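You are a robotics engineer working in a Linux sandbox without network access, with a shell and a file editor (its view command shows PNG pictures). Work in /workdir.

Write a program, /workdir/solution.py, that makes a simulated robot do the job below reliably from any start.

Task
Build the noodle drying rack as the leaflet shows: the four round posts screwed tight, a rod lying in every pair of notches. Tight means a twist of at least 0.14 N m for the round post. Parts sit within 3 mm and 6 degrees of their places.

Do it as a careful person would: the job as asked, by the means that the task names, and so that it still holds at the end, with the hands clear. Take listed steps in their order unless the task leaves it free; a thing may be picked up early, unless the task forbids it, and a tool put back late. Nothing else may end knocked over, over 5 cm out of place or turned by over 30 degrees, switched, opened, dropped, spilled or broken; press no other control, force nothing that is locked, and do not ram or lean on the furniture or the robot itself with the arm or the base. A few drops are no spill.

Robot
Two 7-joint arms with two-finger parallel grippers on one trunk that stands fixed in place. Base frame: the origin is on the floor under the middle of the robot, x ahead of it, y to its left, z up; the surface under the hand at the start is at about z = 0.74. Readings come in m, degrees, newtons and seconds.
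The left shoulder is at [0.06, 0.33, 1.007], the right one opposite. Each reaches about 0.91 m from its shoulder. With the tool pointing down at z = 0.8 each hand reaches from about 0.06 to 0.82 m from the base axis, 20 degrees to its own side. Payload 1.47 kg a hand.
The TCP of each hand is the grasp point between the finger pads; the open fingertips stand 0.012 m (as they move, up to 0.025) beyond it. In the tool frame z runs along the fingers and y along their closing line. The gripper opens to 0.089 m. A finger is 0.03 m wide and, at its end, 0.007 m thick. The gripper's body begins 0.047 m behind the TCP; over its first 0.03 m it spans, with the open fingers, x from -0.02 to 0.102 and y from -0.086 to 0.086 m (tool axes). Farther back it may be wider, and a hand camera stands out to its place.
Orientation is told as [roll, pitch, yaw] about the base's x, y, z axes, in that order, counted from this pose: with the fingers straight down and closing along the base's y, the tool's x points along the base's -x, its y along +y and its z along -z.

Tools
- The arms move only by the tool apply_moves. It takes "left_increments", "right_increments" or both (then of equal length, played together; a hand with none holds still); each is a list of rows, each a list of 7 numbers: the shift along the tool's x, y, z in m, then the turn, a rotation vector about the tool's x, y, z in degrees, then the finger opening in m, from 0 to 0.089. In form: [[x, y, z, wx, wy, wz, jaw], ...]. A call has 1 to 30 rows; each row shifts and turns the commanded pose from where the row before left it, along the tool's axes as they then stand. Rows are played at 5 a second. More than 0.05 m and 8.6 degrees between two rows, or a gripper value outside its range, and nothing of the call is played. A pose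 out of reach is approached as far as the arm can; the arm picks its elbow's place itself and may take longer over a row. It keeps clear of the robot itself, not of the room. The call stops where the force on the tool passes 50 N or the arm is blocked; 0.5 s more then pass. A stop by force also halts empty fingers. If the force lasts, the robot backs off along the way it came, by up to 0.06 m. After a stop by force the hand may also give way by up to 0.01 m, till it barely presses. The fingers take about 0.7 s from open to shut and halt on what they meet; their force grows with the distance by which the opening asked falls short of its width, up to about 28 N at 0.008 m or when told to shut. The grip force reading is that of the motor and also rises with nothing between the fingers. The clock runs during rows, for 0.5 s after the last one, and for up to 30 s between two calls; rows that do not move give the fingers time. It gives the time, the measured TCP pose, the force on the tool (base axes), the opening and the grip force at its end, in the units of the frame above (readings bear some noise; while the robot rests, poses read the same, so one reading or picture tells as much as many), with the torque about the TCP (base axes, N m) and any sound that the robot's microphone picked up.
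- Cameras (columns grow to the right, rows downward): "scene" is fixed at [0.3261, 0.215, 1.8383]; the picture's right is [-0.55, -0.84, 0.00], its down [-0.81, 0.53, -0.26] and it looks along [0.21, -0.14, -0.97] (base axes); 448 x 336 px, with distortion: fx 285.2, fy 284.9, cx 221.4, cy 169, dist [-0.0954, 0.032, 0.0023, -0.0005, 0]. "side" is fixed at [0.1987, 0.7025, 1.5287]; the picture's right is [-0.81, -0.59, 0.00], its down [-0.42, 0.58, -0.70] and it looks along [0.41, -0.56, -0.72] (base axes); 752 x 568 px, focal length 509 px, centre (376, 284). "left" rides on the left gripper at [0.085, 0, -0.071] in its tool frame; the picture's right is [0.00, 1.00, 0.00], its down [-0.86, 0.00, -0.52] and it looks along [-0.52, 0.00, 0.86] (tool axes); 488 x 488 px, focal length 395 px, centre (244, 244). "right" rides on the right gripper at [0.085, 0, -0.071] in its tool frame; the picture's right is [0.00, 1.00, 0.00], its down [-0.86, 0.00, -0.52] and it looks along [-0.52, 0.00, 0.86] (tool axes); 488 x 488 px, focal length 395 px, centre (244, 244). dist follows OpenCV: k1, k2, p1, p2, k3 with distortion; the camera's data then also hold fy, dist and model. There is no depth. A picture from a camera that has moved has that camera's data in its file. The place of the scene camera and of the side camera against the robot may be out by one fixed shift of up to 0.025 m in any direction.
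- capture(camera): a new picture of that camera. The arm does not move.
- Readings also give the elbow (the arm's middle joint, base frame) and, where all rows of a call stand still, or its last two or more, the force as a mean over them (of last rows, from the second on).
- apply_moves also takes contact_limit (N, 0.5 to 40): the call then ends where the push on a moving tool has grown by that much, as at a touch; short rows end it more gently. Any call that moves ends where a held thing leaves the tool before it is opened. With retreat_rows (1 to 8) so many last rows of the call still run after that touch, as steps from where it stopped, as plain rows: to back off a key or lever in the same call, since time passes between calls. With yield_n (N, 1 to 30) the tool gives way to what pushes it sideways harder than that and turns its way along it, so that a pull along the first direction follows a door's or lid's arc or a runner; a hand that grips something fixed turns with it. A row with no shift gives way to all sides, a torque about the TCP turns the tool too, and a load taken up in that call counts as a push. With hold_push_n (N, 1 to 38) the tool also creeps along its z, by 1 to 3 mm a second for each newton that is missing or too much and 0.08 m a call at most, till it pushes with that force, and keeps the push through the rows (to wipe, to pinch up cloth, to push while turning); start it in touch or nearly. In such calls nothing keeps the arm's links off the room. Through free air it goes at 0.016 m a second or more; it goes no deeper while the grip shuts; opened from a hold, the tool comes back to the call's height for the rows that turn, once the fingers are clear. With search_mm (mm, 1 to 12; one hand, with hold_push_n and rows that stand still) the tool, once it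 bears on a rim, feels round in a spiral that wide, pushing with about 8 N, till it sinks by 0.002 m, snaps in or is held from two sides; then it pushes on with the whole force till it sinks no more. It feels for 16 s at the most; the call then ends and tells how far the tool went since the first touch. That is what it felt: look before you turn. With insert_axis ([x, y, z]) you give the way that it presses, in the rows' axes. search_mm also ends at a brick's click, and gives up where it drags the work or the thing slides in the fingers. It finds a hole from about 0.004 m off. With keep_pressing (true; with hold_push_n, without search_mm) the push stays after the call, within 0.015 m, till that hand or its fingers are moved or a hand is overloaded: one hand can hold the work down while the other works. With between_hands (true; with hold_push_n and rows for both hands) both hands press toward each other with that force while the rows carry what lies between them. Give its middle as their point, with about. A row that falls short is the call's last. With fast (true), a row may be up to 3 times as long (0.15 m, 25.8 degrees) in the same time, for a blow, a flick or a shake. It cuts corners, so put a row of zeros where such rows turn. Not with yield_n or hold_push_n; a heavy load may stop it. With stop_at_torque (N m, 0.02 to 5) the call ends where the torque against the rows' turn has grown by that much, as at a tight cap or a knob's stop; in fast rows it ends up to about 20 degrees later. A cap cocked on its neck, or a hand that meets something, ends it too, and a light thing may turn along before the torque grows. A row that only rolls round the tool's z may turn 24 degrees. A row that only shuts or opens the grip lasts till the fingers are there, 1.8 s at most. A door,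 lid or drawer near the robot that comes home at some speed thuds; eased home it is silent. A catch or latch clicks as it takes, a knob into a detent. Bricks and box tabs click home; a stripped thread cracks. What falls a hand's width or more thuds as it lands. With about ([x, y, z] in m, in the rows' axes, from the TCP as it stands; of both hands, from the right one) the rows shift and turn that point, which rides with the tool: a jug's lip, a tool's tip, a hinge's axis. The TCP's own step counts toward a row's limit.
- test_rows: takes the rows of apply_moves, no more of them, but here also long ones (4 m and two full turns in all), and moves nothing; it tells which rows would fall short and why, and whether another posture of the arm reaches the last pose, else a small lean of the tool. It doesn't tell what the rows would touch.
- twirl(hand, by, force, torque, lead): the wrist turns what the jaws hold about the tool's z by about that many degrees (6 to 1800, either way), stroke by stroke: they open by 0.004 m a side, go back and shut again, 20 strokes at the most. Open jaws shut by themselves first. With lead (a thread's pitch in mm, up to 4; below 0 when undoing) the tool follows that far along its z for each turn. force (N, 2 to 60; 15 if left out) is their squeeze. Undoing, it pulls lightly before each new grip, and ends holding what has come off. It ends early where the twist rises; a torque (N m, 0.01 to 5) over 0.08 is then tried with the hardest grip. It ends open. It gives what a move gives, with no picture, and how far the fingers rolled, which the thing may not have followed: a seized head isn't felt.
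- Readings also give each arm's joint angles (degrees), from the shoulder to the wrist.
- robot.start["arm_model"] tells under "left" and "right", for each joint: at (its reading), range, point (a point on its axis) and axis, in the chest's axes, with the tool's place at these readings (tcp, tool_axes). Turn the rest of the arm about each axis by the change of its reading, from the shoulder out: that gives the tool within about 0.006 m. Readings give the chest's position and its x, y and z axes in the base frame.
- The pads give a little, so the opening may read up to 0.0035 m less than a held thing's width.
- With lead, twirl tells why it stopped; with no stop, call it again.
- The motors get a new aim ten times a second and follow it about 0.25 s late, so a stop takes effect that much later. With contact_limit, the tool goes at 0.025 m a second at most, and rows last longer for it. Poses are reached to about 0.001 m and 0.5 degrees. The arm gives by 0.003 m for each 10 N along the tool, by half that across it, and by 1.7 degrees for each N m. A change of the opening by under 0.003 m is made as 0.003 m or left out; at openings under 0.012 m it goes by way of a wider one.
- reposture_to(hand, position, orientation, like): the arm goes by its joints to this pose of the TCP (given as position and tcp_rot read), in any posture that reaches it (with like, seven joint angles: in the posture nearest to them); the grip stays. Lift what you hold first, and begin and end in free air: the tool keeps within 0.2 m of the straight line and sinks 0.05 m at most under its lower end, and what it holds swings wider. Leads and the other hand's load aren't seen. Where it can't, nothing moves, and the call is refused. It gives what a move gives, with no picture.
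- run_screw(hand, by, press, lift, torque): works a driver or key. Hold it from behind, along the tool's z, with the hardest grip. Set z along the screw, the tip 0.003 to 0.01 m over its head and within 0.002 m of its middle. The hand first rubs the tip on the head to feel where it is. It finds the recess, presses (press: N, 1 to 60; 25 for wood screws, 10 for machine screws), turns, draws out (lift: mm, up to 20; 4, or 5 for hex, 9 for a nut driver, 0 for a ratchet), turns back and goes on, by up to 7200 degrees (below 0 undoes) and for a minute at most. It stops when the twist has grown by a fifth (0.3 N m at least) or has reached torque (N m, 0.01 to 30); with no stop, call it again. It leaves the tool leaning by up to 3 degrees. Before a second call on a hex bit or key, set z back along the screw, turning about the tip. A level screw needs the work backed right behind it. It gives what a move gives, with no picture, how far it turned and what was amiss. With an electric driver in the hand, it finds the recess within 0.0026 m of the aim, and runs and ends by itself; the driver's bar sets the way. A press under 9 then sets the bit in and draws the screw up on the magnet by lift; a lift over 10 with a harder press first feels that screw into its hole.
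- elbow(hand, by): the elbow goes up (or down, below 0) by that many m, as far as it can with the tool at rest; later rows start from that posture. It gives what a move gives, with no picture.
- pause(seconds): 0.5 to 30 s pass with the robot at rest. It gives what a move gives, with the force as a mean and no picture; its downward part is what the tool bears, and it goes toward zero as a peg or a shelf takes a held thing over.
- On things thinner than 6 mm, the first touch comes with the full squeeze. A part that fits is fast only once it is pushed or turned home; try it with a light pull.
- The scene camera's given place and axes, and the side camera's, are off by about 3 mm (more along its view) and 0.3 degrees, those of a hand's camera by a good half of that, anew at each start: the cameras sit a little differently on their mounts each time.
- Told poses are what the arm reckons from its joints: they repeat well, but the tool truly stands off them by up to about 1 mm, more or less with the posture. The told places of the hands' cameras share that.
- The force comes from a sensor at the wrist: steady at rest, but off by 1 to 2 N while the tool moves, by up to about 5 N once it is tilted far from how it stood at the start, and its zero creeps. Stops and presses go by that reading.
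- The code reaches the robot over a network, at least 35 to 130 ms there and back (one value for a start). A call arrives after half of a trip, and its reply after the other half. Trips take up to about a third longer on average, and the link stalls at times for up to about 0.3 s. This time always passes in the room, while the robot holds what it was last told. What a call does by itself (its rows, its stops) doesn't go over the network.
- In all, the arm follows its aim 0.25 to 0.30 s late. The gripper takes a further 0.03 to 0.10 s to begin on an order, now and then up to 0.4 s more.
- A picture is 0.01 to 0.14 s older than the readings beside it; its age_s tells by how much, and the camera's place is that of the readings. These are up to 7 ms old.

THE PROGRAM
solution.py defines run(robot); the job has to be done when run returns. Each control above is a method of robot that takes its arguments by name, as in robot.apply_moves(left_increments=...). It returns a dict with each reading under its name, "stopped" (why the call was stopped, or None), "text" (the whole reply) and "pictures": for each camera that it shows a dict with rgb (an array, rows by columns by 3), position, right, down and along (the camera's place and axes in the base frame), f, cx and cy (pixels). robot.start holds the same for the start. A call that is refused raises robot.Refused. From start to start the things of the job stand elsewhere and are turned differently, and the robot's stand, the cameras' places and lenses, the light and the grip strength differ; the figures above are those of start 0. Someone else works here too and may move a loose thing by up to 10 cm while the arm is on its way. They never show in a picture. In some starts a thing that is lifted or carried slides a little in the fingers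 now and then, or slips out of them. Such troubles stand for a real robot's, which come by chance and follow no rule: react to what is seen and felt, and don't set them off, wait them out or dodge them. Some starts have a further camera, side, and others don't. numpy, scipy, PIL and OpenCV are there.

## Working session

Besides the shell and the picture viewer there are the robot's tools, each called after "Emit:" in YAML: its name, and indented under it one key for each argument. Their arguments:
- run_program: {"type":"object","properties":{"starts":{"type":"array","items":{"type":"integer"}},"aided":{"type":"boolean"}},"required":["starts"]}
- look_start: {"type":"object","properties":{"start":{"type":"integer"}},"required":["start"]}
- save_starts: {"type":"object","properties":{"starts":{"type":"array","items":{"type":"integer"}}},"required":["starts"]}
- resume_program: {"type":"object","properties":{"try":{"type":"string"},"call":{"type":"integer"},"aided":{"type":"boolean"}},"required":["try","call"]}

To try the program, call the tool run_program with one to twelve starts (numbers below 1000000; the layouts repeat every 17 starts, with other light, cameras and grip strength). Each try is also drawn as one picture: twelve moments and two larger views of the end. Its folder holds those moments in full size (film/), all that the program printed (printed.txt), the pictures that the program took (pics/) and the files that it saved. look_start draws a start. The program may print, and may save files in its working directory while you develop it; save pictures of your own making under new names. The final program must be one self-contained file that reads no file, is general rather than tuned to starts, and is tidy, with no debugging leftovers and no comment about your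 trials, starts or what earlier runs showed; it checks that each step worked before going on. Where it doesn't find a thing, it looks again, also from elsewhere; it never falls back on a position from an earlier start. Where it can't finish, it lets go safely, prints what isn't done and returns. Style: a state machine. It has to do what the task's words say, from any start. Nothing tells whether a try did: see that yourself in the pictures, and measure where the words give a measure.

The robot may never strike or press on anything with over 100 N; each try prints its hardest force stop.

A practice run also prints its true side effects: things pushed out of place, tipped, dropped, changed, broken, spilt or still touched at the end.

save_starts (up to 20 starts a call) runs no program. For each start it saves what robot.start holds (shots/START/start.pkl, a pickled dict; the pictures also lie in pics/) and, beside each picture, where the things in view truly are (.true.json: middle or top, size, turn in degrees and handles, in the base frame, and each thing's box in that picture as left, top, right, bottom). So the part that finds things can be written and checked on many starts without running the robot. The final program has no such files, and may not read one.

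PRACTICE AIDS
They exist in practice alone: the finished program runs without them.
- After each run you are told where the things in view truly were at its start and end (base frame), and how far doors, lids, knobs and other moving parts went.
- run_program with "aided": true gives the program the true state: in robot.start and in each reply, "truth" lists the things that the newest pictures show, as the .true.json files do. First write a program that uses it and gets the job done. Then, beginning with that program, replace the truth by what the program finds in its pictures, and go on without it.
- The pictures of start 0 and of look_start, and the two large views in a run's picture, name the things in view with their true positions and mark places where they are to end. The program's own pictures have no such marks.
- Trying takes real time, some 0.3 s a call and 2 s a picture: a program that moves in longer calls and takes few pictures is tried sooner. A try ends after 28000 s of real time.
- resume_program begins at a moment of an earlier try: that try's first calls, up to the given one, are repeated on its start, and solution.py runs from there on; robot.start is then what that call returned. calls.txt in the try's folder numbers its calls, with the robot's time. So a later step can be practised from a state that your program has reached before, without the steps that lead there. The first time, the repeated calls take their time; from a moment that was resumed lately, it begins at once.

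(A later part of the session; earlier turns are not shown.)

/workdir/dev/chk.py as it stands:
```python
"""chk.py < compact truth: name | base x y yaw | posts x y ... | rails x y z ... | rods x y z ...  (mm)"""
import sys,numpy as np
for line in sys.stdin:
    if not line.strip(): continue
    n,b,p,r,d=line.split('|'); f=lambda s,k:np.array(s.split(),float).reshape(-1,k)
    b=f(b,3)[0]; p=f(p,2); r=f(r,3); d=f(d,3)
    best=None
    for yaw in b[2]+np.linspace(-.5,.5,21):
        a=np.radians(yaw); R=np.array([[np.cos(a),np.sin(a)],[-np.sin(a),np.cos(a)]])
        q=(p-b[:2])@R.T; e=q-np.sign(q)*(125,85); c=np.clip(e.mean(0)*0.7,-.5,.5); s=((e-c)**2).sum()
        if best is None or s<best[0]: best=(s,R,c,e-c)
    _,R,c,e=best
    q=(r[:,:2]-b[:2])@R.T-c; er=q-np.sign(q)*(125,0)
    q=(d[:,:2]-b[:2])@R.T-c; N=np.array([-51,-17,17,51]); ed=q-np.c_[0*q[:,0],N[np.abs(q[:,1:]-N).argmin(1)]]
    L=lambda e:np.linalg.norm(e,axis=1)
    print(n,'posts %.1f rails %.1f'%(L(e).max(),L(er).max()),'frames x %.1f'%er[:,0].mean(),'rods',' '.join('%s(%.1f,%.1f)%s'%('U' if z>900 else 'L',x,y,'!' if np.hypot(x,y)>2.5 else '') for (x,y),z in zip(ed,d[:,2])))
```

Emit:
run_program:
  starts: [140,3071,3095,3060,3074,3052,147,148,149,150,151,152]

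```text
start 140: the program ran to its end; ended at 1728 s after 873 calls; force stops 0; side effects: none; picture: runs/037_start140/film.png
truly, at the start (base frame, m): noodle rack base middle [0.517, 0.093, 0.753], turned 11.0 degrees; square post middle [0.643, -0.14, 0.817], turned -90.0 degrees; square post middle [0.643, -0.2, 0.817], turned -90.0 degrees; square post middle [0.643, -0.26, 0.817], turned -90.0 degrees; square post middle [0.643, -0.32, 0.817], turned -90.0 degrees; notched rail middle [0.448, -0.14, 0.76], turned -90.0 degrees; notched rail middle [0.448, -0.2, 0.76], turned -90.0 degrees; notched rail middle [0.448, -0.26, 0.76], turned -90.0 degrees; notched rail middle [0.42, -0.337, 0.76], turned -78.0 degrees; drying rod middle [0.516, 0.524, 0.762], turned -2.0 degrees; drying rod middle [0.515, 0.492, 0.762], turned -2.0 degrees; drying rod middle [0.514, 0.46, 0.762], turned -2.0 degrees; drying rod middle [0.513, 0.428, 0.762], turned -2.0 degrees; drying rod middle [0.511, 0.396, 0.762], turned -2.0 degrees; drying rod middle [0.51, 0.364, 0.762], turned -2.0 degrees; drying rod middle [0.509, 0.332, 0.762], turned -2.0 degrees
truly, at the end (base frame, m): noodle rack base middle [0.447, 0.073, 0.753], turned -1.0 degrees; square post middle [0.573, 0.156, 0.82], turned -94.0 degrees; square post middle [0.571, -0.014, 0.82], turned -94.0 degrees; square post middle [0.323, 0.159, 0.82], turned -4.0 degrees; square post middle [0.321, -0.01, 0.82], turned -4.0 degrees; notched rail middle [0.572, 0.072, 0.873], turned -1.0 degrees; notched rail middle [0.321, 0.075, 0.873], turned 0.0 degrees; notched rail middle [0.571, 0.072, 0.984], turned 0.0 degrees; notched rail middle [0.322, 0.076, 0.984], turned 0.0 degrees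; drying rod middle [0.448, 0.126, 0.994], turned -1.0 degrees; drying rod middle [0.448, 0.091, 0.994], turned -1.0 degrees; drying rod middle [0.447, 0.057, 0.994], turned -1.0 degrees; drying rod middle [0.447, 0.023, 0.994], turned -1.0 degrees; drying rod middle [0.447, 0.124, 0.883], turned -1.0 degrees; drying rod middle [0.447, 0.091, 0.883], turned 0.0 degrees; drying rod middle [0.447, 0.057, 0.883], turned -1.0 degrees
704 stopped while trying to bring it over its place and look at both: stopped in row 5 (right hand): the held thing left the tool; the commanded pose is now the measured one
705 a round post slipped out of the fingers
1392 a rail is not where it was seen
1728 the rack is built
sim 1728s real 1307s cpu 126s calls 873 surveys 3 halts 1 shifts 1 twists [0.22, 0.22, 0.24, 0.21]

start 3071: the program ran to its end; ended at 2030 s after 996 calls; force stops 0; side effects: none; picture: runs/037_start3071/film.png
truly, at the start (base frame, m): noodle rack base middle [0.632, 0.043, 0.753], turned -74.0 degrees; square post middle [0.793, -0.19, 0.817], turned -90.0 degrees; square post middle [0.793, -0.25, 0.817], turned -90.0 degrees; square post middle [0.793, -0.31, 0.817], turned -90.0 degrees; square post middle [0.793, -0.37, 0.817], turned -90.0 degrees; notched rail middle [0.598, -0.19, 0.76], turned -90.0 degrees; notched rail middle [0.598, -0.25, 0.76], turned -90.0 degrees; notched rail middle [0.598, -0.31, 0.76], turned -90.0 degrees; notched rail middle [0.598, -0.37, 0.76], turned -90.0 degrees; drying rod middle [0.655, 0.472, 0.762], turned 0.0 degrees; drying rod middle [0.655, 0.44, 0.762], turned 0.0 degrees; drying rod middle [0.655, 0.408, 0.762], turned 0.0 degrees; drying rod middle [0.655, 0.376, 0.762], turned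 0.0 degrees; drying rod middle [0.655, 0.344, 0.762], turned 0.0 degrees; drying rod middle [0.655, 0.312, 0.762], turned 0.0 degrees; drying rod middle [0.655, 0.28, 0.762], turned 0.0 degrees
truly, at the end (base frame, m): noodle rack base middle [0.558, 0.025, 0.753], turned -87.0 degrees; square post middle [0.636, 0.154, 0.82], turned -89.0 degrees; square post middle [0.467, 0.145, 0.82], turned 1.0 degrees; square post middle [0.65, -0.096, 0.82], turned -90.0 degrees; square post middle [0.481, -0.105, 0.821], turned -90.0 degrees; notched rail middle [0.552, 0.149, 0.873], turned -86.0 degrees; notched rail middle [0.566, -0.102, 0.873], turned -87.0 degrees; notched rail middle [0.552, 0.149, 0.984], turned -87.0 degrees; notched rail middle [0.566, -0.101, 0.984], turned -87.0 degrees; drying rod middle [0.508, 0.021, 0.994], turned -87.0 degrees; drying rod middle [0.542, 0.024, 0.994], turned -87.0 degrees; drying rod middle [0.576, 0.026, 0.994], turned -87.0 degrees; drying rod middle [0.609, 0.027, 0.994], turned -87.0 degrees; drying rod middle [0.509, 0.021, 0.883], turned -87.0 degrees; drying rod middle [0.542, 0.024, 0.883], turned -87.0 degrees; drying rod middle [0.577, 0.025, 0.883], turned -87.0 degrees
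1387 stopped while trying to bring it over its place and look at both: stopped in row 5 (right hand): the held thing left the tool; the commanded pose is now the measured one
1388 a rail slipped out of the fingers
1486 a rail is not where it was seen
1599 a rail is not where it was seen
1906 stopped while trying to bring it over its place and look at both: stopped in row 5 (left hand): the held thing left the tool; the commanded pose is now the measured one
1906 a rod slipped out of the fingers
2030 the rack is built
sim 2030s real 1512s cpu 196s calls 996 surveys 5 halts 2 shifts 1 twists [0.23, 0.21, 0.21, 0.22]

start 3095: the program ran to its end; ended at 1852 s after 904 calls; force stops 0; side effects: none; picture: runs/037_start3095/film.png
truly, at the start (base frame, m): noodle rack base middle [0.656, -0.035, 0.753], turned 164.0 degrees; square post middle [0.793, -0.29, 0.817], turned -90.0 degrees; square post middle [0.793, -0.35, 0.817], turned -90.0 degrees; square post middle [0.793, -0.41, 0.817], turned -90.0 degrees; square post middle [0.793, -0.47, 0.817], turned -90.0 degrees; notched rail middle [0.598, -0.29, 0.76], turned -90.0 degrees; notched rail middle [0.584, -0.374, 0.76], turned 79.0 degrees; notched rail middle [0.563, -0.541, 0.751], turned 85.0 degrees; notched rail middle [0.598, -0.47, 0.76], turned -90.0 degrees; drying rod middle [0.663, 0.375, 0.762], turned 0.0 degrees; drying rod middle [0.663, 0.343, 0.762], turned 0.0 degrees; drying rod middle [0.663, 0.311, 0.762], turned 0.0 degrees; drying rod middle [0.663, 0.279, 0.762], turned 0.0 degrees; drying rod middle [0.663, 0.247, 0.762], turned 0.0 degrees; drying rod middle [0.663, 0.215, 0.762], turned 0.0 degrees; drying rod middle [0.663, 0.183, 0.762], turned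 0.0 degrees
truly, at the end (base frame, m): noodle rack base middle [0.621, -0.027, 0.753], turned 169.0 degrees; square post middle [0.759, 0.033, 0.82], turned -103.0 degrees; square post middle [0.728, -0.133, 0.82], turned -104.0 degrees; square post middle [0.514, 0.08, 0.82], turned -14.0 degrees; square post middle [0.482, -0.087, 0.82], turned -104.0 degrees; notched rail middle [0.498, -0.003, 0.873], turned -10.0 degrees; notched rail middle [0.743, -0.049, 0.984], turned 169.0 degrees; notched rail middle [0.743, -0.049, 0.873], turned 170.0 degrees; notched rail middle [0.498, -0.003, 0.984], turned -10.0 degrees; drying rod middle [0.63, 0.024, 0.994], turned -11.0 degrees; drying rod middle [0.624, -0.009, 0.994], turned -11.0 degrees; drying rod middle [0.617, -0.042, 0.994], turned -11.0 degrees; drying rod middle [0.611, -0.075, 0.994], turned -11.0 degrees; drying rod middle [0.63, 0.025, 0.883], turned -11.0 degrees; drying rod middle [0.624, -0.009, 0.883], turned -11.0 degrees; drying rod middle [0.618, -0.042, 0.883], turned -10.0 degrees
1488 stopped while trying to bring it over its place and look at both: stopped in row 13 (right hand): the held thing left the tool; the commanded pose is now the measured one
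1490 a rail slipped out of the fingers
1852 the rack is built
sim 1852s real 1470s cpu 117s calls 904 surveys 2 halts 1 shifts 1 twists [0.06, 0.24, 0.22, 0.26, 0.22]

start 3060: the program ran to its end; ended at 1563 s after 743 calls; force stops 0; side effects: none; picture: runs/037_start3060/film.png
truly, at the start (base frame, m): noodle rack base middle [0.558, 0.048, 0.753], turned -99.0 degrees; square post middle [0.643, -0.19, 0.817], turned -90.0 degrees; square post middle [0.643, -0.25, 0.817], turned -90.0 degrees; square post middle [0.643, -0.31, 0.817], turned -90.0 degrees; square post middle [0.643, -0.37, 0.817], turned -90.0 degrees; notched rail middle [0.448, -0.19, 0.76], turned -90.0 degrees; notched rail middle [0.448, -0.25, 0.76], turned -90.0 degrees; notched rail middle [0.448, -0.31, 0.76], turned -90.0 degrees; notched rail middle [0.448, -0.37, 0.76], turned -90.0 degrees; drying rod middle [0.505, 0.472, 0.762], turned 0.0 degrees; drying rod middle [0.505, 0.44, 0.762], turned 0.0 degrees; drying rod middle [0.505, 0.408, 0.762], turned 0.0 degrees; drying rod middle [0.505, 0.376, 0.762], turned 0.0 degrees; drying rod middle [0.505, 0.344, 0.762], turned 0.0 degrees; drying rod middle [0.505, 0.312, 0.762], turned 0.0 degrees; drying rod middle [0.505, 0.28, 0.762], turned 0.0 degrees
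truly, at the end (base frame, m): noodle rack base middle [0.443, 0.046, 0.753], turned -85.0 degrees; square post middle [0.516, 0.178, 0.82], turned -88.0 degrees; square post middle [0.347, 0.163, 0.82], turned 2.0 degrees; square post middle [0.539, -0.071, 0.82], turned -88.0 degrees; square post middle [0.37, -0.086, 0.82], turned -88.0 degrees; notched rail middle [0.432, 0.171, 0.873], turned -85.0 degrees; notched rail middle [0.456, -0.079, 0.873], turned -84.0 degrees; notched rail middle [0.432, 0.17, 0.984], turned -85.0 degrees; notched rail middle [0.455, -0.079, 0.984], turned -85.0 degrees; drying rod middle [0.393, 0.041, 0.994], turned -84.0 degrees; drying rod middle [0.426, 0.045, 0.994], turned -85.0 degrees; drying rod middle [0.46, 0.048, 0.994], turned -85.0 degrees; drying rod middle [0.494, 0.05, 0.994], turned -85.0 degrees; drying rod middle [0.393, 0.042, 0.883], turned -85.0 degrees; drying rod middle [0.427, 0.044, 0.883], turned -85.0 degrees; drying rod middle [0.494, 0.052, 0.883], turned -85.0 degrees
1563 the rack is built
sim 1563s real 1263s cpu 91s calls 743 surveys 1 halts 0 shifts 1 twists [0.2, 0.21, 0.2, 0.22]

start 3074: the program ran to its end; ended at 1667 s after 793 calls; force stops 0; side effects: none; picture: runs/037_start3074/film.png
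truly, at the start (base frame, m): noodle rack base middle [0.699, 0.039, 0.753], turned -81.0 degrees; square post middle [0.793, -0.19, 0.817], turned -90.0 degrees; square post middle [0.793, -0.25, 0.817], turned -90.0 degrees; square post middle [0.793, -0.31, 0.817], turned -90.0 degrees; square post middle [0.793, -0.37, 0.817], turned -90.0 degrees; notched rail middle [0.598, -0.19, 0.76], turned -90.0 degrees; notched rail middle [0.598, -0.25, 0.76], turned -90.0 degrees; notched rail middle [0.598, -0.31, 0.76], turned -90.0 degrees; notched rail middle [0.558, -0.365, 0.76], turned 90.0 degrees; drying rod middle [0.637, 0.476, 0.762], turned 3.0 degrees; drying rod middle [0.638, 0.444, 0.762], turned 3.0 degrees; drying rod middle [0.64, 0.412, 0.762], turned 3.0 degrees; drying rod middle [0.641, 0.381, 0.762], turned 3.0 degrees; drying rod middle [0.643, 0.349, 0.762], turned 3.0 degrees; drying rod middle [0.644, 0.317, 0.762], turned 3.0 degrees; drying rod middle [0.646, 0.285, 0.762], turned 3.0 degrees
truly, at the end (base frame, m): noodle rack base middle [0.571, 0.024, 0.753], turned -84.0 degrees; square post middle [0.642, 0.157, 0.82], turned -87.0 degrees; square post middle [0.473, 0.139, 0.82], turned -87.0 degrees; square post middle [0.669, -0.092, 0.82], turned -87.0 degrees; square post middle [0.5, -0.11, 0.821], turned -87.0 degrees; notched rail middle [0.558, 0.147, 0.873], turned -84.0 degrees; notched rail middle [0.585, -0.102, 0.873], turned -84.0 degrees; notched rail middle [0.557, 0.147, 0.984], turned -84.0 degrees; notched rail middle [0.584, -0.102, 0.984], turned 96.0 degrees; drying rod middle [0.52, 0.016, 0.994], turned -84.0 degrees; drying rod middle [0.553, 0.019, 0.994], turned -84.0 degrees; drying rod middle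 [0.588, 0.024, 0.994], turned -84.0 degrees; drying rod middle [0.622, 0.027, 0.994], turned -84.0 degrees; drying rod middle [0.521, 0.017, 0.883], turned -84.0 degrees; drying rod middle [0.555, 0.021, 0.883], turned -84.0 degrees; drying rod middle [0.588, 0.024, 0.883], turned -84.0 degrees
1667 the rack is built
sim 1667s real 1291s cpu 86s calls 793 surveys 1 halts 0 shifts 2 twists [0.25, 0.2, 0.22, 0.21]

start 3052: the program ran to its end; ended at 1918 s after 999 calls; force stops 0; side effects: none; picture: runs/037_start3052/film.png
truly, at the start (base frame, m): noodle rack base middle [0.658, -0.022, 0.753], turned -1.0 degrees; square post middle [0.793, -0.24, 0.817], turned -90.0 degrees; square post middle [0.793, -0.3, 0.817], turned -90.0 degrees; square post middle [0.793, -0.36, 0.817], turned -90.0 degrees; square post middle [0.793, -0.42, 0.817], turned -90.0 degrees; notched rail middle [0.598, -0.24, 0.76], turned -90.0 degrees; notched rail middle [0.598, -0.3, 0.76], turned -90.0 degrees; notched rail middle [0.575, -0.346, 0.76], turned -89.0 degrees; notched rail middle [0.565, -0.467, 0.76], turned -71.0 degrees; drying rod middle [0.655, 0.422, 0.762], turned 0.0 degrees; drying rod middle [0.655, 0.39, 0.762], turned 0.0 degrees; drying rod middle [0.655, 0.358, 0.762], turned 0.0 degrees; drying rod middle [0.655, 0.326, 0.762], turned 0.0 degrees; drying rod middle [0.655, 0.294, 0.762], turned 0.0 degrees; drying rod middle [0.655, 0.262, 0.762], turned 0.0 degrees; drying rod middle [0.655, 0.23, 0.762], turned 0.0 degrees
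truly, at the end (base frame, m): noodle rack base middle [0.623, -0.019, 0.753], turned -10.0 degrees; square post middle [0.761, 0.042, 0.82], turned -103.0 degrees; square post middle [0.732, -0.125, 0.82], turned -103.0 degrees; square post middle [0.515, 0.086, 0.82], turned -13.0 degrees; square post middle [0.486, -0.081, 0.82], turned -104.0 degrees; notched rail middle [0.5, 0.002, 0.873], turned -10.0 degrees; notched rail middle [0.501, 0.002, 0.984], turned -9.0 degrees; notched rail middle [0.747, -0.041, 0.984], turned -10.0 degrees; notched rail middle [0.748, -0.04, 0.873], turned 170.0 degrees; drying rod middle [0.633, 0.031, 0.994], turned -10.0 degrees; drying rod middle [0.628, -0.003, 0.994], turned -10.0 degrees; drying rod middle [0.621, -0.035, 0.994], turned -10.0 degrees; drying rod middle [0.616, -0.069, 0.994], turned -10.0 degrees; drying rod middle [0.632, 0.03, 0.883], turned -10.0 degrees; drying rod middle [0.626, -0.003, 0.883], turned -10.0 degrees; drying rod middle [0.622, -0.036, 0.883], turned -10.0 degrees
293 stopped while trying to take the part: stopped in row 3 (right hand): the held thing left the tool; the commanded pose is now the measured one
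294 a rail slipped out of the fingers
598 step 4, rod at [0.0, -0.051, 0.117] on the base: not seated
906 step 4, rod at [0.0, -0.051, 0.117] on the base: not seated
1593 stopped while trying to bring it over its place and look at both: the arm fell short
1596 stopped while trying to bring it over its place and look at both: the arm fell short
1598 stopped while trying to bring it over its place and look at both: the arm fell short
1918 the rack is built
sim 1918s real 1449s cpu 111s calls 999 surveys 2 halts 4 shifts 1 twists [0.24, 0.19, 0.2, 0.21]

start 147: the program ran to its end; ended at 1688 s after 783 calls; force stops 0; side effects: none; picture: runs/037_start147/film.png
truly, at the start (base frame, m): noodle rack base middle [0.632, 0.043, 0.753], turned -74.0 degrees; square post middle [0.793, -0.19, 0.817], turned -90.0 degrees; square post middle [0.793, -0.25, 0.817], turned -90.0 degrees; square post middle [0.793, -0.31, 0.817], turned -90.0 degrees; square post middle [0.793, -0.37, 0.817], turned -90.0 degrees; notched rail middle [0.598, -0.19, 0.76], turned -90.0 degrees; notched rail middle [0.598, -0.25, 0.76], turned -90.0 degrees; notched rail middle [0.598, -0.31, 0.76], turned -90.0 degrees; notched rail middle [0.598, -0.37, 0.76], turned -90.0 degrees; drying rod middle [0.655, 0.472, 0.762], turned 0.0 degrees; drying rod middle [0.655, 0.44, 0.762], turned 0.0 degrees; drying rod middle [0.655, 0.408, 0.762], turned 0.0 degrees; drying rod middle [0.655, 0.376, 0.762], turned 0.0 degrees; drying rod middle [0.655, 0.344, 0.762], turned 0.0 degrees; drying rod middle [0.655, 0.312, 0.762], turned 0.0 degrees; drying rod middle [0.655, 0.28, 0.762], turned 0.0 degrees
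truly, at the end (base frame, m): noodle rack base middle [0.557, 0.025, 0.753], turned -87.0 degrees; square post middle [0.635, 0.155, 0.82], turned -90.0 degrees; square post middle [0.465, 0.145, 0.82], turned 0.0 degrees; square post middle [0.649, -0.095, 0.82], turned -90.0 degrees; square post middle [0.48, -0.105, 0.821], turned -89.0 degrees; notched rail middle [0.551, 0.15, 0.873], turned -87.0 degrees; notched rail middle [0.566, -0.1, 0.873], turned -86.0 degrees; notched rail middle [0.55, 0.15, 0.984], turned -87.0 degrees; notched rail middle [0.564, -0.1, 0.984], turned -87.0 degrees; drying rod middle [0.507, 0.022, 0.994], turned -87.0 degrees; drying rod middle [0.54, 0.024, 0.994], turned -86.0 degrees; drying rod middle [0.573, 0.026, 0.994], turned -87.0 degrees; drying rod middle [0.609, 0.029, 0.994], turned -87.0 degrees; drying rod middle [0.508, 0.023, 0.883], turned -87.0 degrees; drying rod middle [0.541, 0.024, 0.883], turned -87.0 degrees; drying rod middle [0.575, 0.028, 0.883], turned -87.0 degrees
255 step 2, square post at [0.125, 0.085, 0.0] on the base: it does not go in
543 stopped while trying to bring it over its place and look at both: stopped in row 16 (left hand): the held thing left the tool; the commanded pose is now the measured one
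544 a rod slipped out of the fingers
1688 the rack is built
sim 1688s real 1260s cpu 92s calls 783 surveys 2 halts 1 shifts 1 twists [0.21, 0.28, 0.22, 0.21]

start 148: the program ran to its end; ended at 1790 s after 881 calls; force stops 0; side effects: none; picture: runs/037_start148/film.png
truly, at the start (base frame, m): noodle rack base middle [0.63, -0.016, 0.753], turned -96.0 degrees; square post middle [0.743, -0.24, 0.817], turned -90.0 degrees; square post middle [0.743, -0.3, 0.817], turned -90.0 degrees; square post middle [0.743, -0.36, 0.817], turned -90.0 degrees; square post middle [0.743, -0.42, 0.817], turned -90.0 degrees; notched rail middle [0.548, -0.24, 0.76], turned -90.0 degrees; notched rail middle [0.548, -0.3, 0.76], turned -90.0 degrees; notched rail middle [0.548, -0.36, 0.76], turned -90.0 degrees; notched rail middle [0.548, -0.42, 0.76], turned -90.0 degrees; drying rod middle [0.621, 0.425, 0.762], turned -1.0 degrees; drying rod middle [0.621, 0.393, 0.762], turned -1.0 degrees; drying rod middle [0.621, 0.361, 0.762], turned -1.0 degrees; drying rod middle [0.62, 0.329, 0.762], turned -1.0 degrees; drying rod middle [0.62, 0.297, 0.762], turned -1.0 degrees; drying rod middle [0.619, 0.265, 0.762], turned -1.0 degrees; drying rod middle [0.619, 0.233, 0.762], turned -1.0 degrees
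truly, at the end (base frame, m): noodle rack base middle [0.536, -0.017, 0.753], turned -83.0 degrees; square post middle [0.606, 0.117, 0.82], turned -86.0 degrees; square post middle [0.635, -0.132, 0.82], turned -86.0 degrees; square post middle [0.437, 0.097, 0.82], turned -87.0 degrees; square post middle [0.467, -0.152, 0.82], turned -86.0 degrees; notched rail middle [0.522, 0.106, 0.873], turned -83.0 degrees; notched rail middle [0.552, -0.142, 0.873], turned -83.0 degrees; notched rail middle [0.522, 0.106, 0.984], turned -83.0 degrees; notched rail middle [0.551, -0.142, 0.984], turned -83.0 degrees; drying rod middle [0.485, -0.025, 0.994], turned -83.0 degrees; drying rod middle [0.519, -0.02, 0.994], turned -83.0 degrees; drying rod middle [0.553, -0.016, 0.994], turned -83.0 degrees; drying rod middle [0.587, -0.012, 0.994], turned -83.0 degrees; drying rod middle [0.487, -0.023, 0.883], turned -83.0 degrees; drying rod middle [0.52, -0.019, 0.883], turned -83.0 degrees; drying rod middle [0.553, -0.015, 0.883], turned -83.0 degrees
1790 the rack is built
sim 1790s real 1578s cpu 219s calls 881 surveys 1 halts 0 shifts 1 twists [0.17, 0.18, 0.16, 0.15, 0.15, 0.17]

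start 149: the program ran to its end; ended at 1630 s after 802 calls; force stops 0; side effects: none; picture: runs/037_start149/film.png
truly, at the start (base frame, m): noodle rack base middle [0.519, 0.071, 0.753], turned -91.0 degrees; square post middle [0.643, -0.14, 0.817], turned -90.0 degrees; square post middle [0.643, -0.2, 0.817], turned -90.0 degrees; square post middle [0.643, -0.26, 0.817], turned -90.0 degrees; square post middle [0.643, -0.32, 0.817], turned -90.0 degrees; notched rail middle [0.448, -0.14, 0.76], turned -90.0 degrees; notched rail middle [0.448, -0.2, 0.76], turned -90.0 degrees; notched rail middle [0.448, -0.26, 0.76], turned -90.0 degrees; notched rail middle [0.448, -0.32, 0.76], turned -90.0 degrees; drying rod middle [0.497, 0.527, 0.762], turned -1.0 degrees; drying rod middle [0.497, 0.495, 0.762], turned -1.0 degrees; drying rod middle [0.497, 0.463, 0.762], turned -1.0 degrees; drying rod middle [0.497, 0.431, 0.762], turned -1.0 degrees; drying rod middle [0.496, 0.399, 0.762], turned -1.0 degrees; drying rod middle [0.496, 0.367, 0.762], turned -1.0 degrees; drying rod middle [0.496, 0.335, 0.762], turned -1.0 degrees
truly, at the end (base frame, m): noodle rack base middle [0.519, 0.071, 0.753], turned -91.0 degrees; square post middle [0.605, 0.195, 0.82], turned -94.0 degrees; square post middle [0.436, 0.197, 0.82], turned -4.0 degrees; square post middle [0.602, -0.055, 0.82], turned -94.0 degrees; square post middle [0.432, -0.053, 0.82], turned -94.0 degrees; notched rail middle [0.522, 0.196, 0.873], turned -91.0 degrees; notched rail middle [0.518, -0.054, 0.873], turned -90.0 degrees; notched rail middle [0.522, 0.195, 0.984], turned -91.0 degrees; notched rail middle [0.518, -0.054, 0.984], turned -91.0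 degrees; drying rod middle [0.469, 0.072, 0.994], turned -91.0 degrees; drying rod middle [0.503, 0.071, 0.994], turned -91.0 degrees; drying rod middle [0.537, 0.071, 0.994], turned -91.0 degrees; drying rod middle [0.57, 0.071, 0.994], turned -91.0 degrees; drying rod middle [0.469, 0.072, 0.883], turned -91.0 degrees; drying rod middle [0.502, 0.071, 0.883], turned -91.0 degrees; drying rod middle [0.537, 0.072, 0.883], turned -91.0 degrees
534 step 4, rod at [0.0, 0.017, 0.117] on the base: not seated
1630 the rack is built
sim 1630s real 1229s cpu 85s calls 802 surveys 1 halts 0 shifts 0 twists [0.22, 0.23, 0.24, 0.24]

start 150: the program ran to its end; ended at 1635 s after 802 calls; force stops 0; side effects: none; picture: runs/037_start150/film.png
truly, at the start (base frame, m): noodle rack base middle [0.699, 0.039, 0.753], turned -81.0 degrees; square post middle [0.793, -0.19, 0.817], turned -90.0 degrees; square post middle [0.793, -0.25, 0.817], turned -90.0 degrees; square post middle [0.793, -0.31, 0.817], turned -90.0 degrees; square post middle [0.793, -0.37, 0.817], turned -90.0 degrees; notched rail middle [0.598, -0.19, 0.76], turned -90.0 degrees; notched rail middle [0.598, -0.25, 0.76], turned -90.0 degrees; notched rail middle [0.598, -0.31, 0.76], turned -90.0 degrees; notched rail middle [0.558, -0.365, 0.76], turned 90.0 degrees; drying rod middle [0.637, 0.476, 0.762], turned 3.0 degrees; drying rod middle [0.638, 0.444, 0.762], turned 3.0 degrees; drying rod middle [0.64, 0.412, 0.762], turned 3.0 degrees; drying rod middle [0.641, 0.381, 0.762], turned 3.0 degrees; drying rod middle [0.643, 0.349, 0.762], turned 3.0 degrees; drying rod middle [0.644, 0.317, 0.762], turned 3.0 degrees; drying rod middle [0.646, 0.285, 0.762],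 turned 3.0 degrees
truly, at the end (base frame, m): noodle rack base middle [0.566, 0.026, 0.753], turned -86.0 degrees; square post middle [0.641, 0.157, 0.82], turned -89.0 degrees; square post middle [0.472, 0.144, 0.82], turned -89.0 degrees; square post middle [0.66, -0.092, 0.82], turned -89.0 degrees; square post middle [0.491, -0.105, 0.821], turned -88.0 degrees; notched rail middle [0.557, 0.15, 0.873], turned -86.0 degrees; notched rail middle [0.576, -0.099, 0.873], turned -85.0 degrees; notched rail middle [0.555, 0.151, 0.984], turned -85.0 degrees; notched rail middle [0.576, -0.099, 0.984], turned 95.0 degrees; drying rod middle [0.515, 0.02, 0.994], turned -85.0 degrees; drying rod middle [0.549, 0.023, 0.994], turned -85.0 degrees; drying rod middle [0.583, 0.026, 0.994], turned -85.0 degrees; drying rod middle [0.617, 0.029, 0.994], turned -85.0 degrees; drying rod middle [0.515, 0.022, 0.883], turned -86.0 degrees; drying rod middle [0.549, 0.023, 0.883], turned -86.0 degrees; drying rod middle [0.583, 0.028, 0.883], turned -86.0 degrees
1635 the rack is built
sim 1635s real 1249s cpu 86s calls 802 surveys 1 halts 0 shifts 2 twists [0.23, 0.21, 0.19, 0.23]

start 151: the program ran to its end; ended at 1654 s after 789 calls; force stops 0; side effects: none; picture: runs/037_start151/film.png
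truly, at the start (base frame, m): noodle rack base middle [0.635, -0.01, 0.753], turned -90.0 degrees; square post middle [0.743, -0.24, 0.817], turned -90.0 degrees; square post middle [0.743, -0.3, 0.817], turned -90.0 degrees; square post middle [0.743, -0.36, 0.817], turned -90.0 degrees; square post middle [0.743, -0.42, 0.817], turned -90.0 degrees; notched rail middle [0.52, -0.242, 0.76], turned -78.0 degrees; notched rail middle [0.548, -0.3, 0.76], turned -90.0 degrees; notched rail middle [0.548, -0.36, 0.76], turned -90.0 degrees; notched rail middle [0.505, -0.405, 0.76], turned -95.0 degrees; drying rod middle [0.605, 0.422, 0.762], turned 0.0 degrees; drying rod middle [0.605, 0.39, 0.762], turned 0.0 degrees; drying rod middle [0.605, 0.358, 0.762], turned 0.0 degrees; drying rod middle [0.605, 0.326, 0.762], turned 0.0 degrees; drying rod middle [0.605, 0.294, 0.762], turned 0.0 degrees; drying rod middle [0.605, 0.262, 0.762], turned 0.0 degrees; drying rod middle [0.605, 0.23, 0.762], turned 0.0 degrees
truly, at the end (base frame, m): noodle rack base middle [0.539, -0.022, 0.753], turned -83.0 degrees; square post middle [0.607, 0.112, 0.82], turned -85.0 degrees; square post middle [0.639, -0.136, 0.82], turned -86.0 degrees; square post middle [0.439, 0.091, 0.82], turned -86.0 degrees; square post middle [0.471, -0.157, 0.82], turned -86.0 degrees; notched rail middle [0.524, 0.102, 0.873], turned -83.0 degrees; notched rail middle [0.556, -0.147, 0.873], turned -82.0 degrees; notched rail middle [0.524, 0.102, 0.984], turned -83.0 degrees; notched rail middle [0.556, -0.147, 0.984], turned -82.0 degrees; drying rod middle [0.489, -0.027, 0.994], turned -83.0 degrees; drying rod middle [0.523, -0.023, 0.994], turned -83.0 degrees; drying rod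 middle [0.557, -0.019, 0.994], turned -83.0 degrees; drying rod middle [0.591, -0.015, 0.994], turned -83.0 degrees; drying rod middle [0.489, -0.031, 0.883], turned -83.0 degrees; drying rod middle [0.522, -0.025, 0.883], turned -83.0 degrees; drying rod middle [0.556, -0.02, 0.883], turned -83.0 degrees
1654 the rack is built
sim 1654s real 1397s cpu 148s calls 789 surveys 1 halts 0 shifts 1 twists [0.18, 0.26, 0.2, 0.2]

start 152: the program ran to its end; ended at 1688 s after 836 calls; force stops 0; side effects: none; picture: runs/037_start152/film.png
truly, at the start (base frame, m): noodle rack base middle [0.671, -0.069, 0.753], turned -163.0 degrees; square post middle [0.793, -0.29, 0.817], turned -90.0 degrees; square post middle [0.793, -0.35, 0.817], turned -90.0 degrees; square post middle [0.793, -0.41, 0.817], turned -90.0 degrees; square post middle [0.793, -0.47, 0.817], turned -90.0 degrees; notched rail middle [0.598, -0.29, 0.76], turned -90.0 degrees; notched rail middle [0.555, -0.339, 0.76], turned 88.0 degrees; notched rail middle [0.598, -0.41, 0.76], turned -90.0 degrees; notched rail middle [0.589, -0.49, 0.76], turned 95.0 degrees; drying rod middle [0.646, 0.376, 0.762], turned 3.0 degrees; drying rod middle [0.648, 0.344, 0.762], turned 3.0 degrees; drying rod middle [0.649, 0.312, 0.762], turned 3.0 degrees; drying rod middle [0.651, 0.28, 0.762], turned 3.0 degrees; drying rod middle [0.652, 0.248, 0.762], turned 3.0 degrees; drying rod middle [0.654, 0.216, 0.762], turned 3.0 degrees; drying rod middle [0.656, 0.184, 0.762], turned 3.0 degrees
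truly, at the end (base frame, m): noodle rack base middle [0.615, -0.031, 0.753], turned 172.0 degrees; square post middle [0.75, 0.036, 0.82], turned -101.0 degrees; square post middle [0.727, -0.133, 0.82], turned -101.0 degrees; square post middle [0.502, 0.07, 0.82], turned -11.0 degrees; square post middle [0.479, -0.099, 0.82], turned -101.0 degrees; notched rail middle [0.491, -0.014, 0.873], turned -7.0 degrees; notched rail middle [0.739, -0.047, 0.873], turned 173.0 degrees; notched rail middle [0.739, -0.049, 0.984], turned -8.0 degrees; notched rail middle [0.491, -0.014, 0.984], turned 172.0 degrees; drying rod middle [0.622, 0.019, 0.994], turned -8.0 degrees; drying rod middle [0.616, -0.015, 0.994], turned -8.0 degrees; drying rod middle [0.612, -0.047, 0.994], turned -8.0 degrees; drying rod middle [0.608, -0.081, 0.994], turned -8.0 degrees; drying rod middle [0.622, 0.019, 0.883], turned -8.0 degrees; drying rod middle [0.618, -0.015, 0.883], turned -8.0 degrees; drying rod middle [0.613, -0.048, 0.883], turned -8.0 degrees
319 step 2, square post at [-0.125, -0.085, 0.0] on the base: it does not go in
326 step 2, square post at [-0.125, -0.085, 0.0] on the base: it does not go in
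1688 the rack is built
sim 1688s real 1337s cpu 91s calls 836 surveys 1 halts 0 shifts 2 twists [0.21, 0.2, 0.22, 0.21]
```

```bash
cd /workdir && python3 dev/chk.py <<'EOF'
140|447 73 -1|573 156 571 -14 323 159 321 -10|572 72 873 321 75 873 571 72 984 322 76 984|448 126 994 448 91 994 447 57 994 447 23 994 447 124 883 447 91 883 447 57 883
3071|558 25 -87|636 154 467 145 650 -96 481 -105|552 149 873 566 -102 873 552 149 984 566 -101 984|508 21 994 542 24 994 576 26 994 609 27 994 509 21 883 542 24 883 577 25 883
3095|621 -27 169|759 33 728 -133 514 80 482 -87|498 -3 873 743 -49 984 743 -49 873 498 -3 984|630 24 994 624 -9 994 617 -42 994 611 -75 994 630 25 883 624 -9 883 618 -42 883
3060|443 46 -85|516 178 347 163 539 -71 370 -86|432 171 873 456 -79 873 432 170 984 455 -79 984|393 41 994 426 45 994 460 48 994 494 50 994 393 42 883 427 44 883 494 52 883
3074|571 24 -84|642 157 473 139 669 -92 500 -110|558 147 873 585 -102 873 557 147 984 584 -102 984|520 16 994 553 19 994 588 24 994 622 27 994 521 17 883 555 21 883 588 24 883
3052|623 -19 -10|761 42 732 -125 515 86 486 -81|500 2 873 501 2 984 747 -41 984 748 -40 873|633 31 994 628 -3 994 621 -35 994 616 -69 994 632 30 883 626 -3 883 622 -36 883
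147|557 25 -87|635 155 465 145 649 -95 480 -105|551 150 873 566 -100 873 550 150 984 564 -100 984|507 22 994 540 24 994 573 26 994 609 29 994 508 23 883 541 24 883 575 28 883
148|536 -17 -83|606 117 635 -132 437 97 467 -152|522 106 873 552 -142 873 522 106 984 551 -142 984|485 -25 994 519 -20 994 553 -16 994 587 -12 994 487 -23 883 520 -19 883 553 -15 883
149|519 71 -91|605 195 436 197 602 -55 432 -53|522 196 873 518 -54 873 522 195 984 518 -54 984|469 72 994 503 71 994 537 71 994 570 71 994 469 72 883 502 71 883 537 72 883
150|566 26 -86|641 157 472 144 660 -92 491 -105|557 150 873 576 -99 873 555 151 984 576 -99 984|515 20 994 549 23 994 583 26 994 617 29 994 515 22 883 549 23 883 583 28 883
151|539 -22 -83|607 112 639 -136 439 91 471 -157|524 102 873 556 -147 873 524 102 984 556 -147 984|489 -27 994 523 -23 994 557 -19 994 591 -15 994 489 -31 883 522 -25 883 556 -20 883
152|615 -31 172|750 36 727 -133 502 70 479 -99|491 -14 873 739 -47 873 739 -49 984 491 -14 984|622 19 994 616 -15 994 612 -47 994 608 -81 994 622 19 883 618 -15 883 613 -48 883
EOF
grep -n "twist \|TIGHTEN" runs/037_start148/log.txt | cut -c1-120; grep -n PRINT runs/037_start{3052,147,152,149,3071}/log.txt | cut -c1-170
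```

```text
140 posts 0.5 rails 1.5 frames x -0.5 rods U(0.3,2.2) U(0.8,1.2) U(0.2,1.2) U(0.7,1.2) L(-0.7,0.2) L(-0.2,1.2) L(0.2,1.2)
3071 posts 0.7 rails 2.0 frames x 0.9 rods U(0.9,0.5) U(-0.2,0.6) U(-0.4,0.7) U(0.4,-0.3) L(0.9,1.5) L(-0.2,0.6) L(0.7,1.6)
3095 posts 0.7 rails 1.2 frames x 0.5 rods U(0.4,-0.6) U(0.2,-1.1) U(0.9,-1.4) U(0.7,-1.8) L(0.6,-1.6) L(0.2,-1.1) L(-0.0,-1.6)
3060 posts 0.4 rails 1.7 frames x 0.3 rods U(0.4,0.8) U(-0.5,-0.0) U(-0.5,0.1) U(0.6,0.2) L(-0.5,0.8) L(0.5,0.9) L(-1.4,0.3)
3074 posts 0.5 rails 1.5 frames x 1.1 rods U(2.1,-0.5) U(2.7,-1.4)! U(1.5,-0.1) U(2.1,0.1) L(1.3,0.6) L(0.9,0.8) L(1.5,-0.1)
3052 posts 0.6 rails 2.0 frames x 0.6 rods U(0.7,0.3) U(1.7,-0.1) U(0.4,1.2) U(1.4,0.8) L(-0.1,-0.9) L(-0.2,-0.4) L(1.6,0.4)
147 posts 0.4 rails 1.5 frames x 0.0 rods U(0.1,0.7) U(-0.0,-0.2) U(-0.1,-1.1) U(-1.0,1.0) L(-0.9,1.8) L(0.1,0.8) L(-2.0,1.0)
148 posts 0.8 rails 1.2 frames x 0.7 rods U(1.6,-0.7) U(0.6,-0.4) U(0.6,-0.1) U(0.7,0.1) L(-0.2,1.5) L(-0.3,0.7) L(-0.4,-0.0)
149 posts 0.5 rails 1.8 frames x 0.2 rods U(-0.3,1.2) U(0.2,1.2) U(-0.2,1.2) U(-0.7,0.2) L(-0.3,1.2) L(0.2,0.2) L(-1.2,1.2)
150 posts 0.3 rails 1.6 frames x 0.2 rods U(2.1,-0.3) U(1.7,-0.2) U(1.3,-0.0) U(0.9,0.1) L(0.1,-0.2) L(1.7,-0.2) L(-0.7,0.1)
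151 posts 0.6 rails 1.3 frames x 0.3 rods U(-1.7,0.8) U(-1.4,1.0) U(-1.0,1.3) U(-0.7,1.5) L(2.2,0.3) L(0.5,-0.2) L(-0.2,0.2)
152 posts 0.5 rails 1.4 frames x -0.3 rods U(-0.4,0.1) U(0.9,0.6) U(0.5,-1.1) U(-0.1,-0.9) L(-0.4,0.1) L(-1.1,0.3) L(-0.6,-0.3)
546: 292   580.6 TIGHTEN right step 5, round post at [0.125, -0.085, 0.111] on the base
625: 368   753.5     twist 0.171
662: 388   786.5 TIGHTEN right step 5, round post at [-0.125, -0.085, 0.111] on the base
721: 444   934.6     twist 0.180
758: 464   969.5 TIGHTEN right step 5, round post at [0.125, 0.085, 0.111] on the base
817: 520  1119.8     twist 0.160
844: 545  1160.6     twist 0.150
871: 570  1196.5     twist 0.150
907: 589  1231.5 TIGHTEN right step 5, round post at [-0.125, 0.085, 0.111] on the base
966: 645  1375.1     twist 0.170
runs/037_start3052/log.txt:268: 147   292.6 PRINT stopped while trying to take the part: stopped in row 3 (right hand): the held thing left the tool; the commanded pose i
runs/037_start3052/log.txt:271: 148   293.6 PRINT a rail slipped out of the fingers
runs/037_start3052/log.txt:607: 319   598.5 PRINT step 4, rod at [0.0, -0.051, 0.117] on the base: not seated
runs/037_start3052/log.txt:834: 475   905.6 PRINT step 4, rod at [0.0, -0.051, 0.117] on the base: not seated
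runs/037_start3052/log.txt:1364: 816  1593.0 PRINT stopped while trying to bring it over its place and look at both: the arm fell short
runs/037_start3052/log.txt:1370: 819  1595.7 PRINT stopped while trying to bring it over its place and look at both: the arm fell short
runs/037_start3052/log.txt:1376: 822  1598.3 PRINT stopped while trying to bring it over its place and look at both: the arm fell short
runs/037_start3052/log.txt:1720: 999  1917.8 PRINT the rack is built
runs/037_start147/log.txt:203: 114   254.8 PRINT step 2, square post at [0.125, 0.085, 0.0] on the base: it does not go in
runs/037_start147/log.txt:481: 264   542.6 PRINT stopped while trying to bring it over its place and look at both: stopped in row 16 (left hand): the held thing left the 
runs/037_start147/log.txt:484: 265   543.7 PRINT a rod slipped out of the fingers
runs/037_start147/log.txt:1312: 783  1687.9 PRINT the rack is built
runs/037_start152/log.txt:256: 144   318.7 PRINT step 2, square post at [-0.125, -0.085, 0.0] on the base: it does not go in
runs/037_start152/log.txt:269: 148   326.2 PRINT step 2, square post at [-0.125, -0.085, 0.0] on the base: it does not go in
runs/037_start152/log.txt:1408: 836  1688.0 PRINT the rack is built
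runs/037_start149/log.txt:480: 268   534.2 PRINT step 4, rod at [0.0, 0.017, 0.117] on the base: not seated
runs/037_start149/log.txt:1348: 802  1630.1 PRINT the rack is built
runs/037_start3071/log.txt:1071: 657  1387.1 PRINT stopped while trying to bring it over its place and look at both: stopped in row 5 (right hand): the held thing left th
runs/037_start3071/log.txt:1074: 658  1388.1 PRINT a rail slipped out of the fingers
runs/037_start3071/log.txt:1158: 705  1486.3 PRINT a rail is not where it was seen
runs/037_start3071/log.txt:1261: 762  1598.9 PRINT a rail is not where it was seen
runs/037_start3071/log.txt:1548: 922  1905.5 PRINT stopped while trying to bring it over its place and look at both: stopped in row 5 (left hand): the held thing left the
runs/037_start3071/log.txt:1551: 923  1906.5 PRINT a rod slipped out of the fingers
runs/037_start3071/log.txt:1668: 996  2029.5 PRINT the rack is built
```

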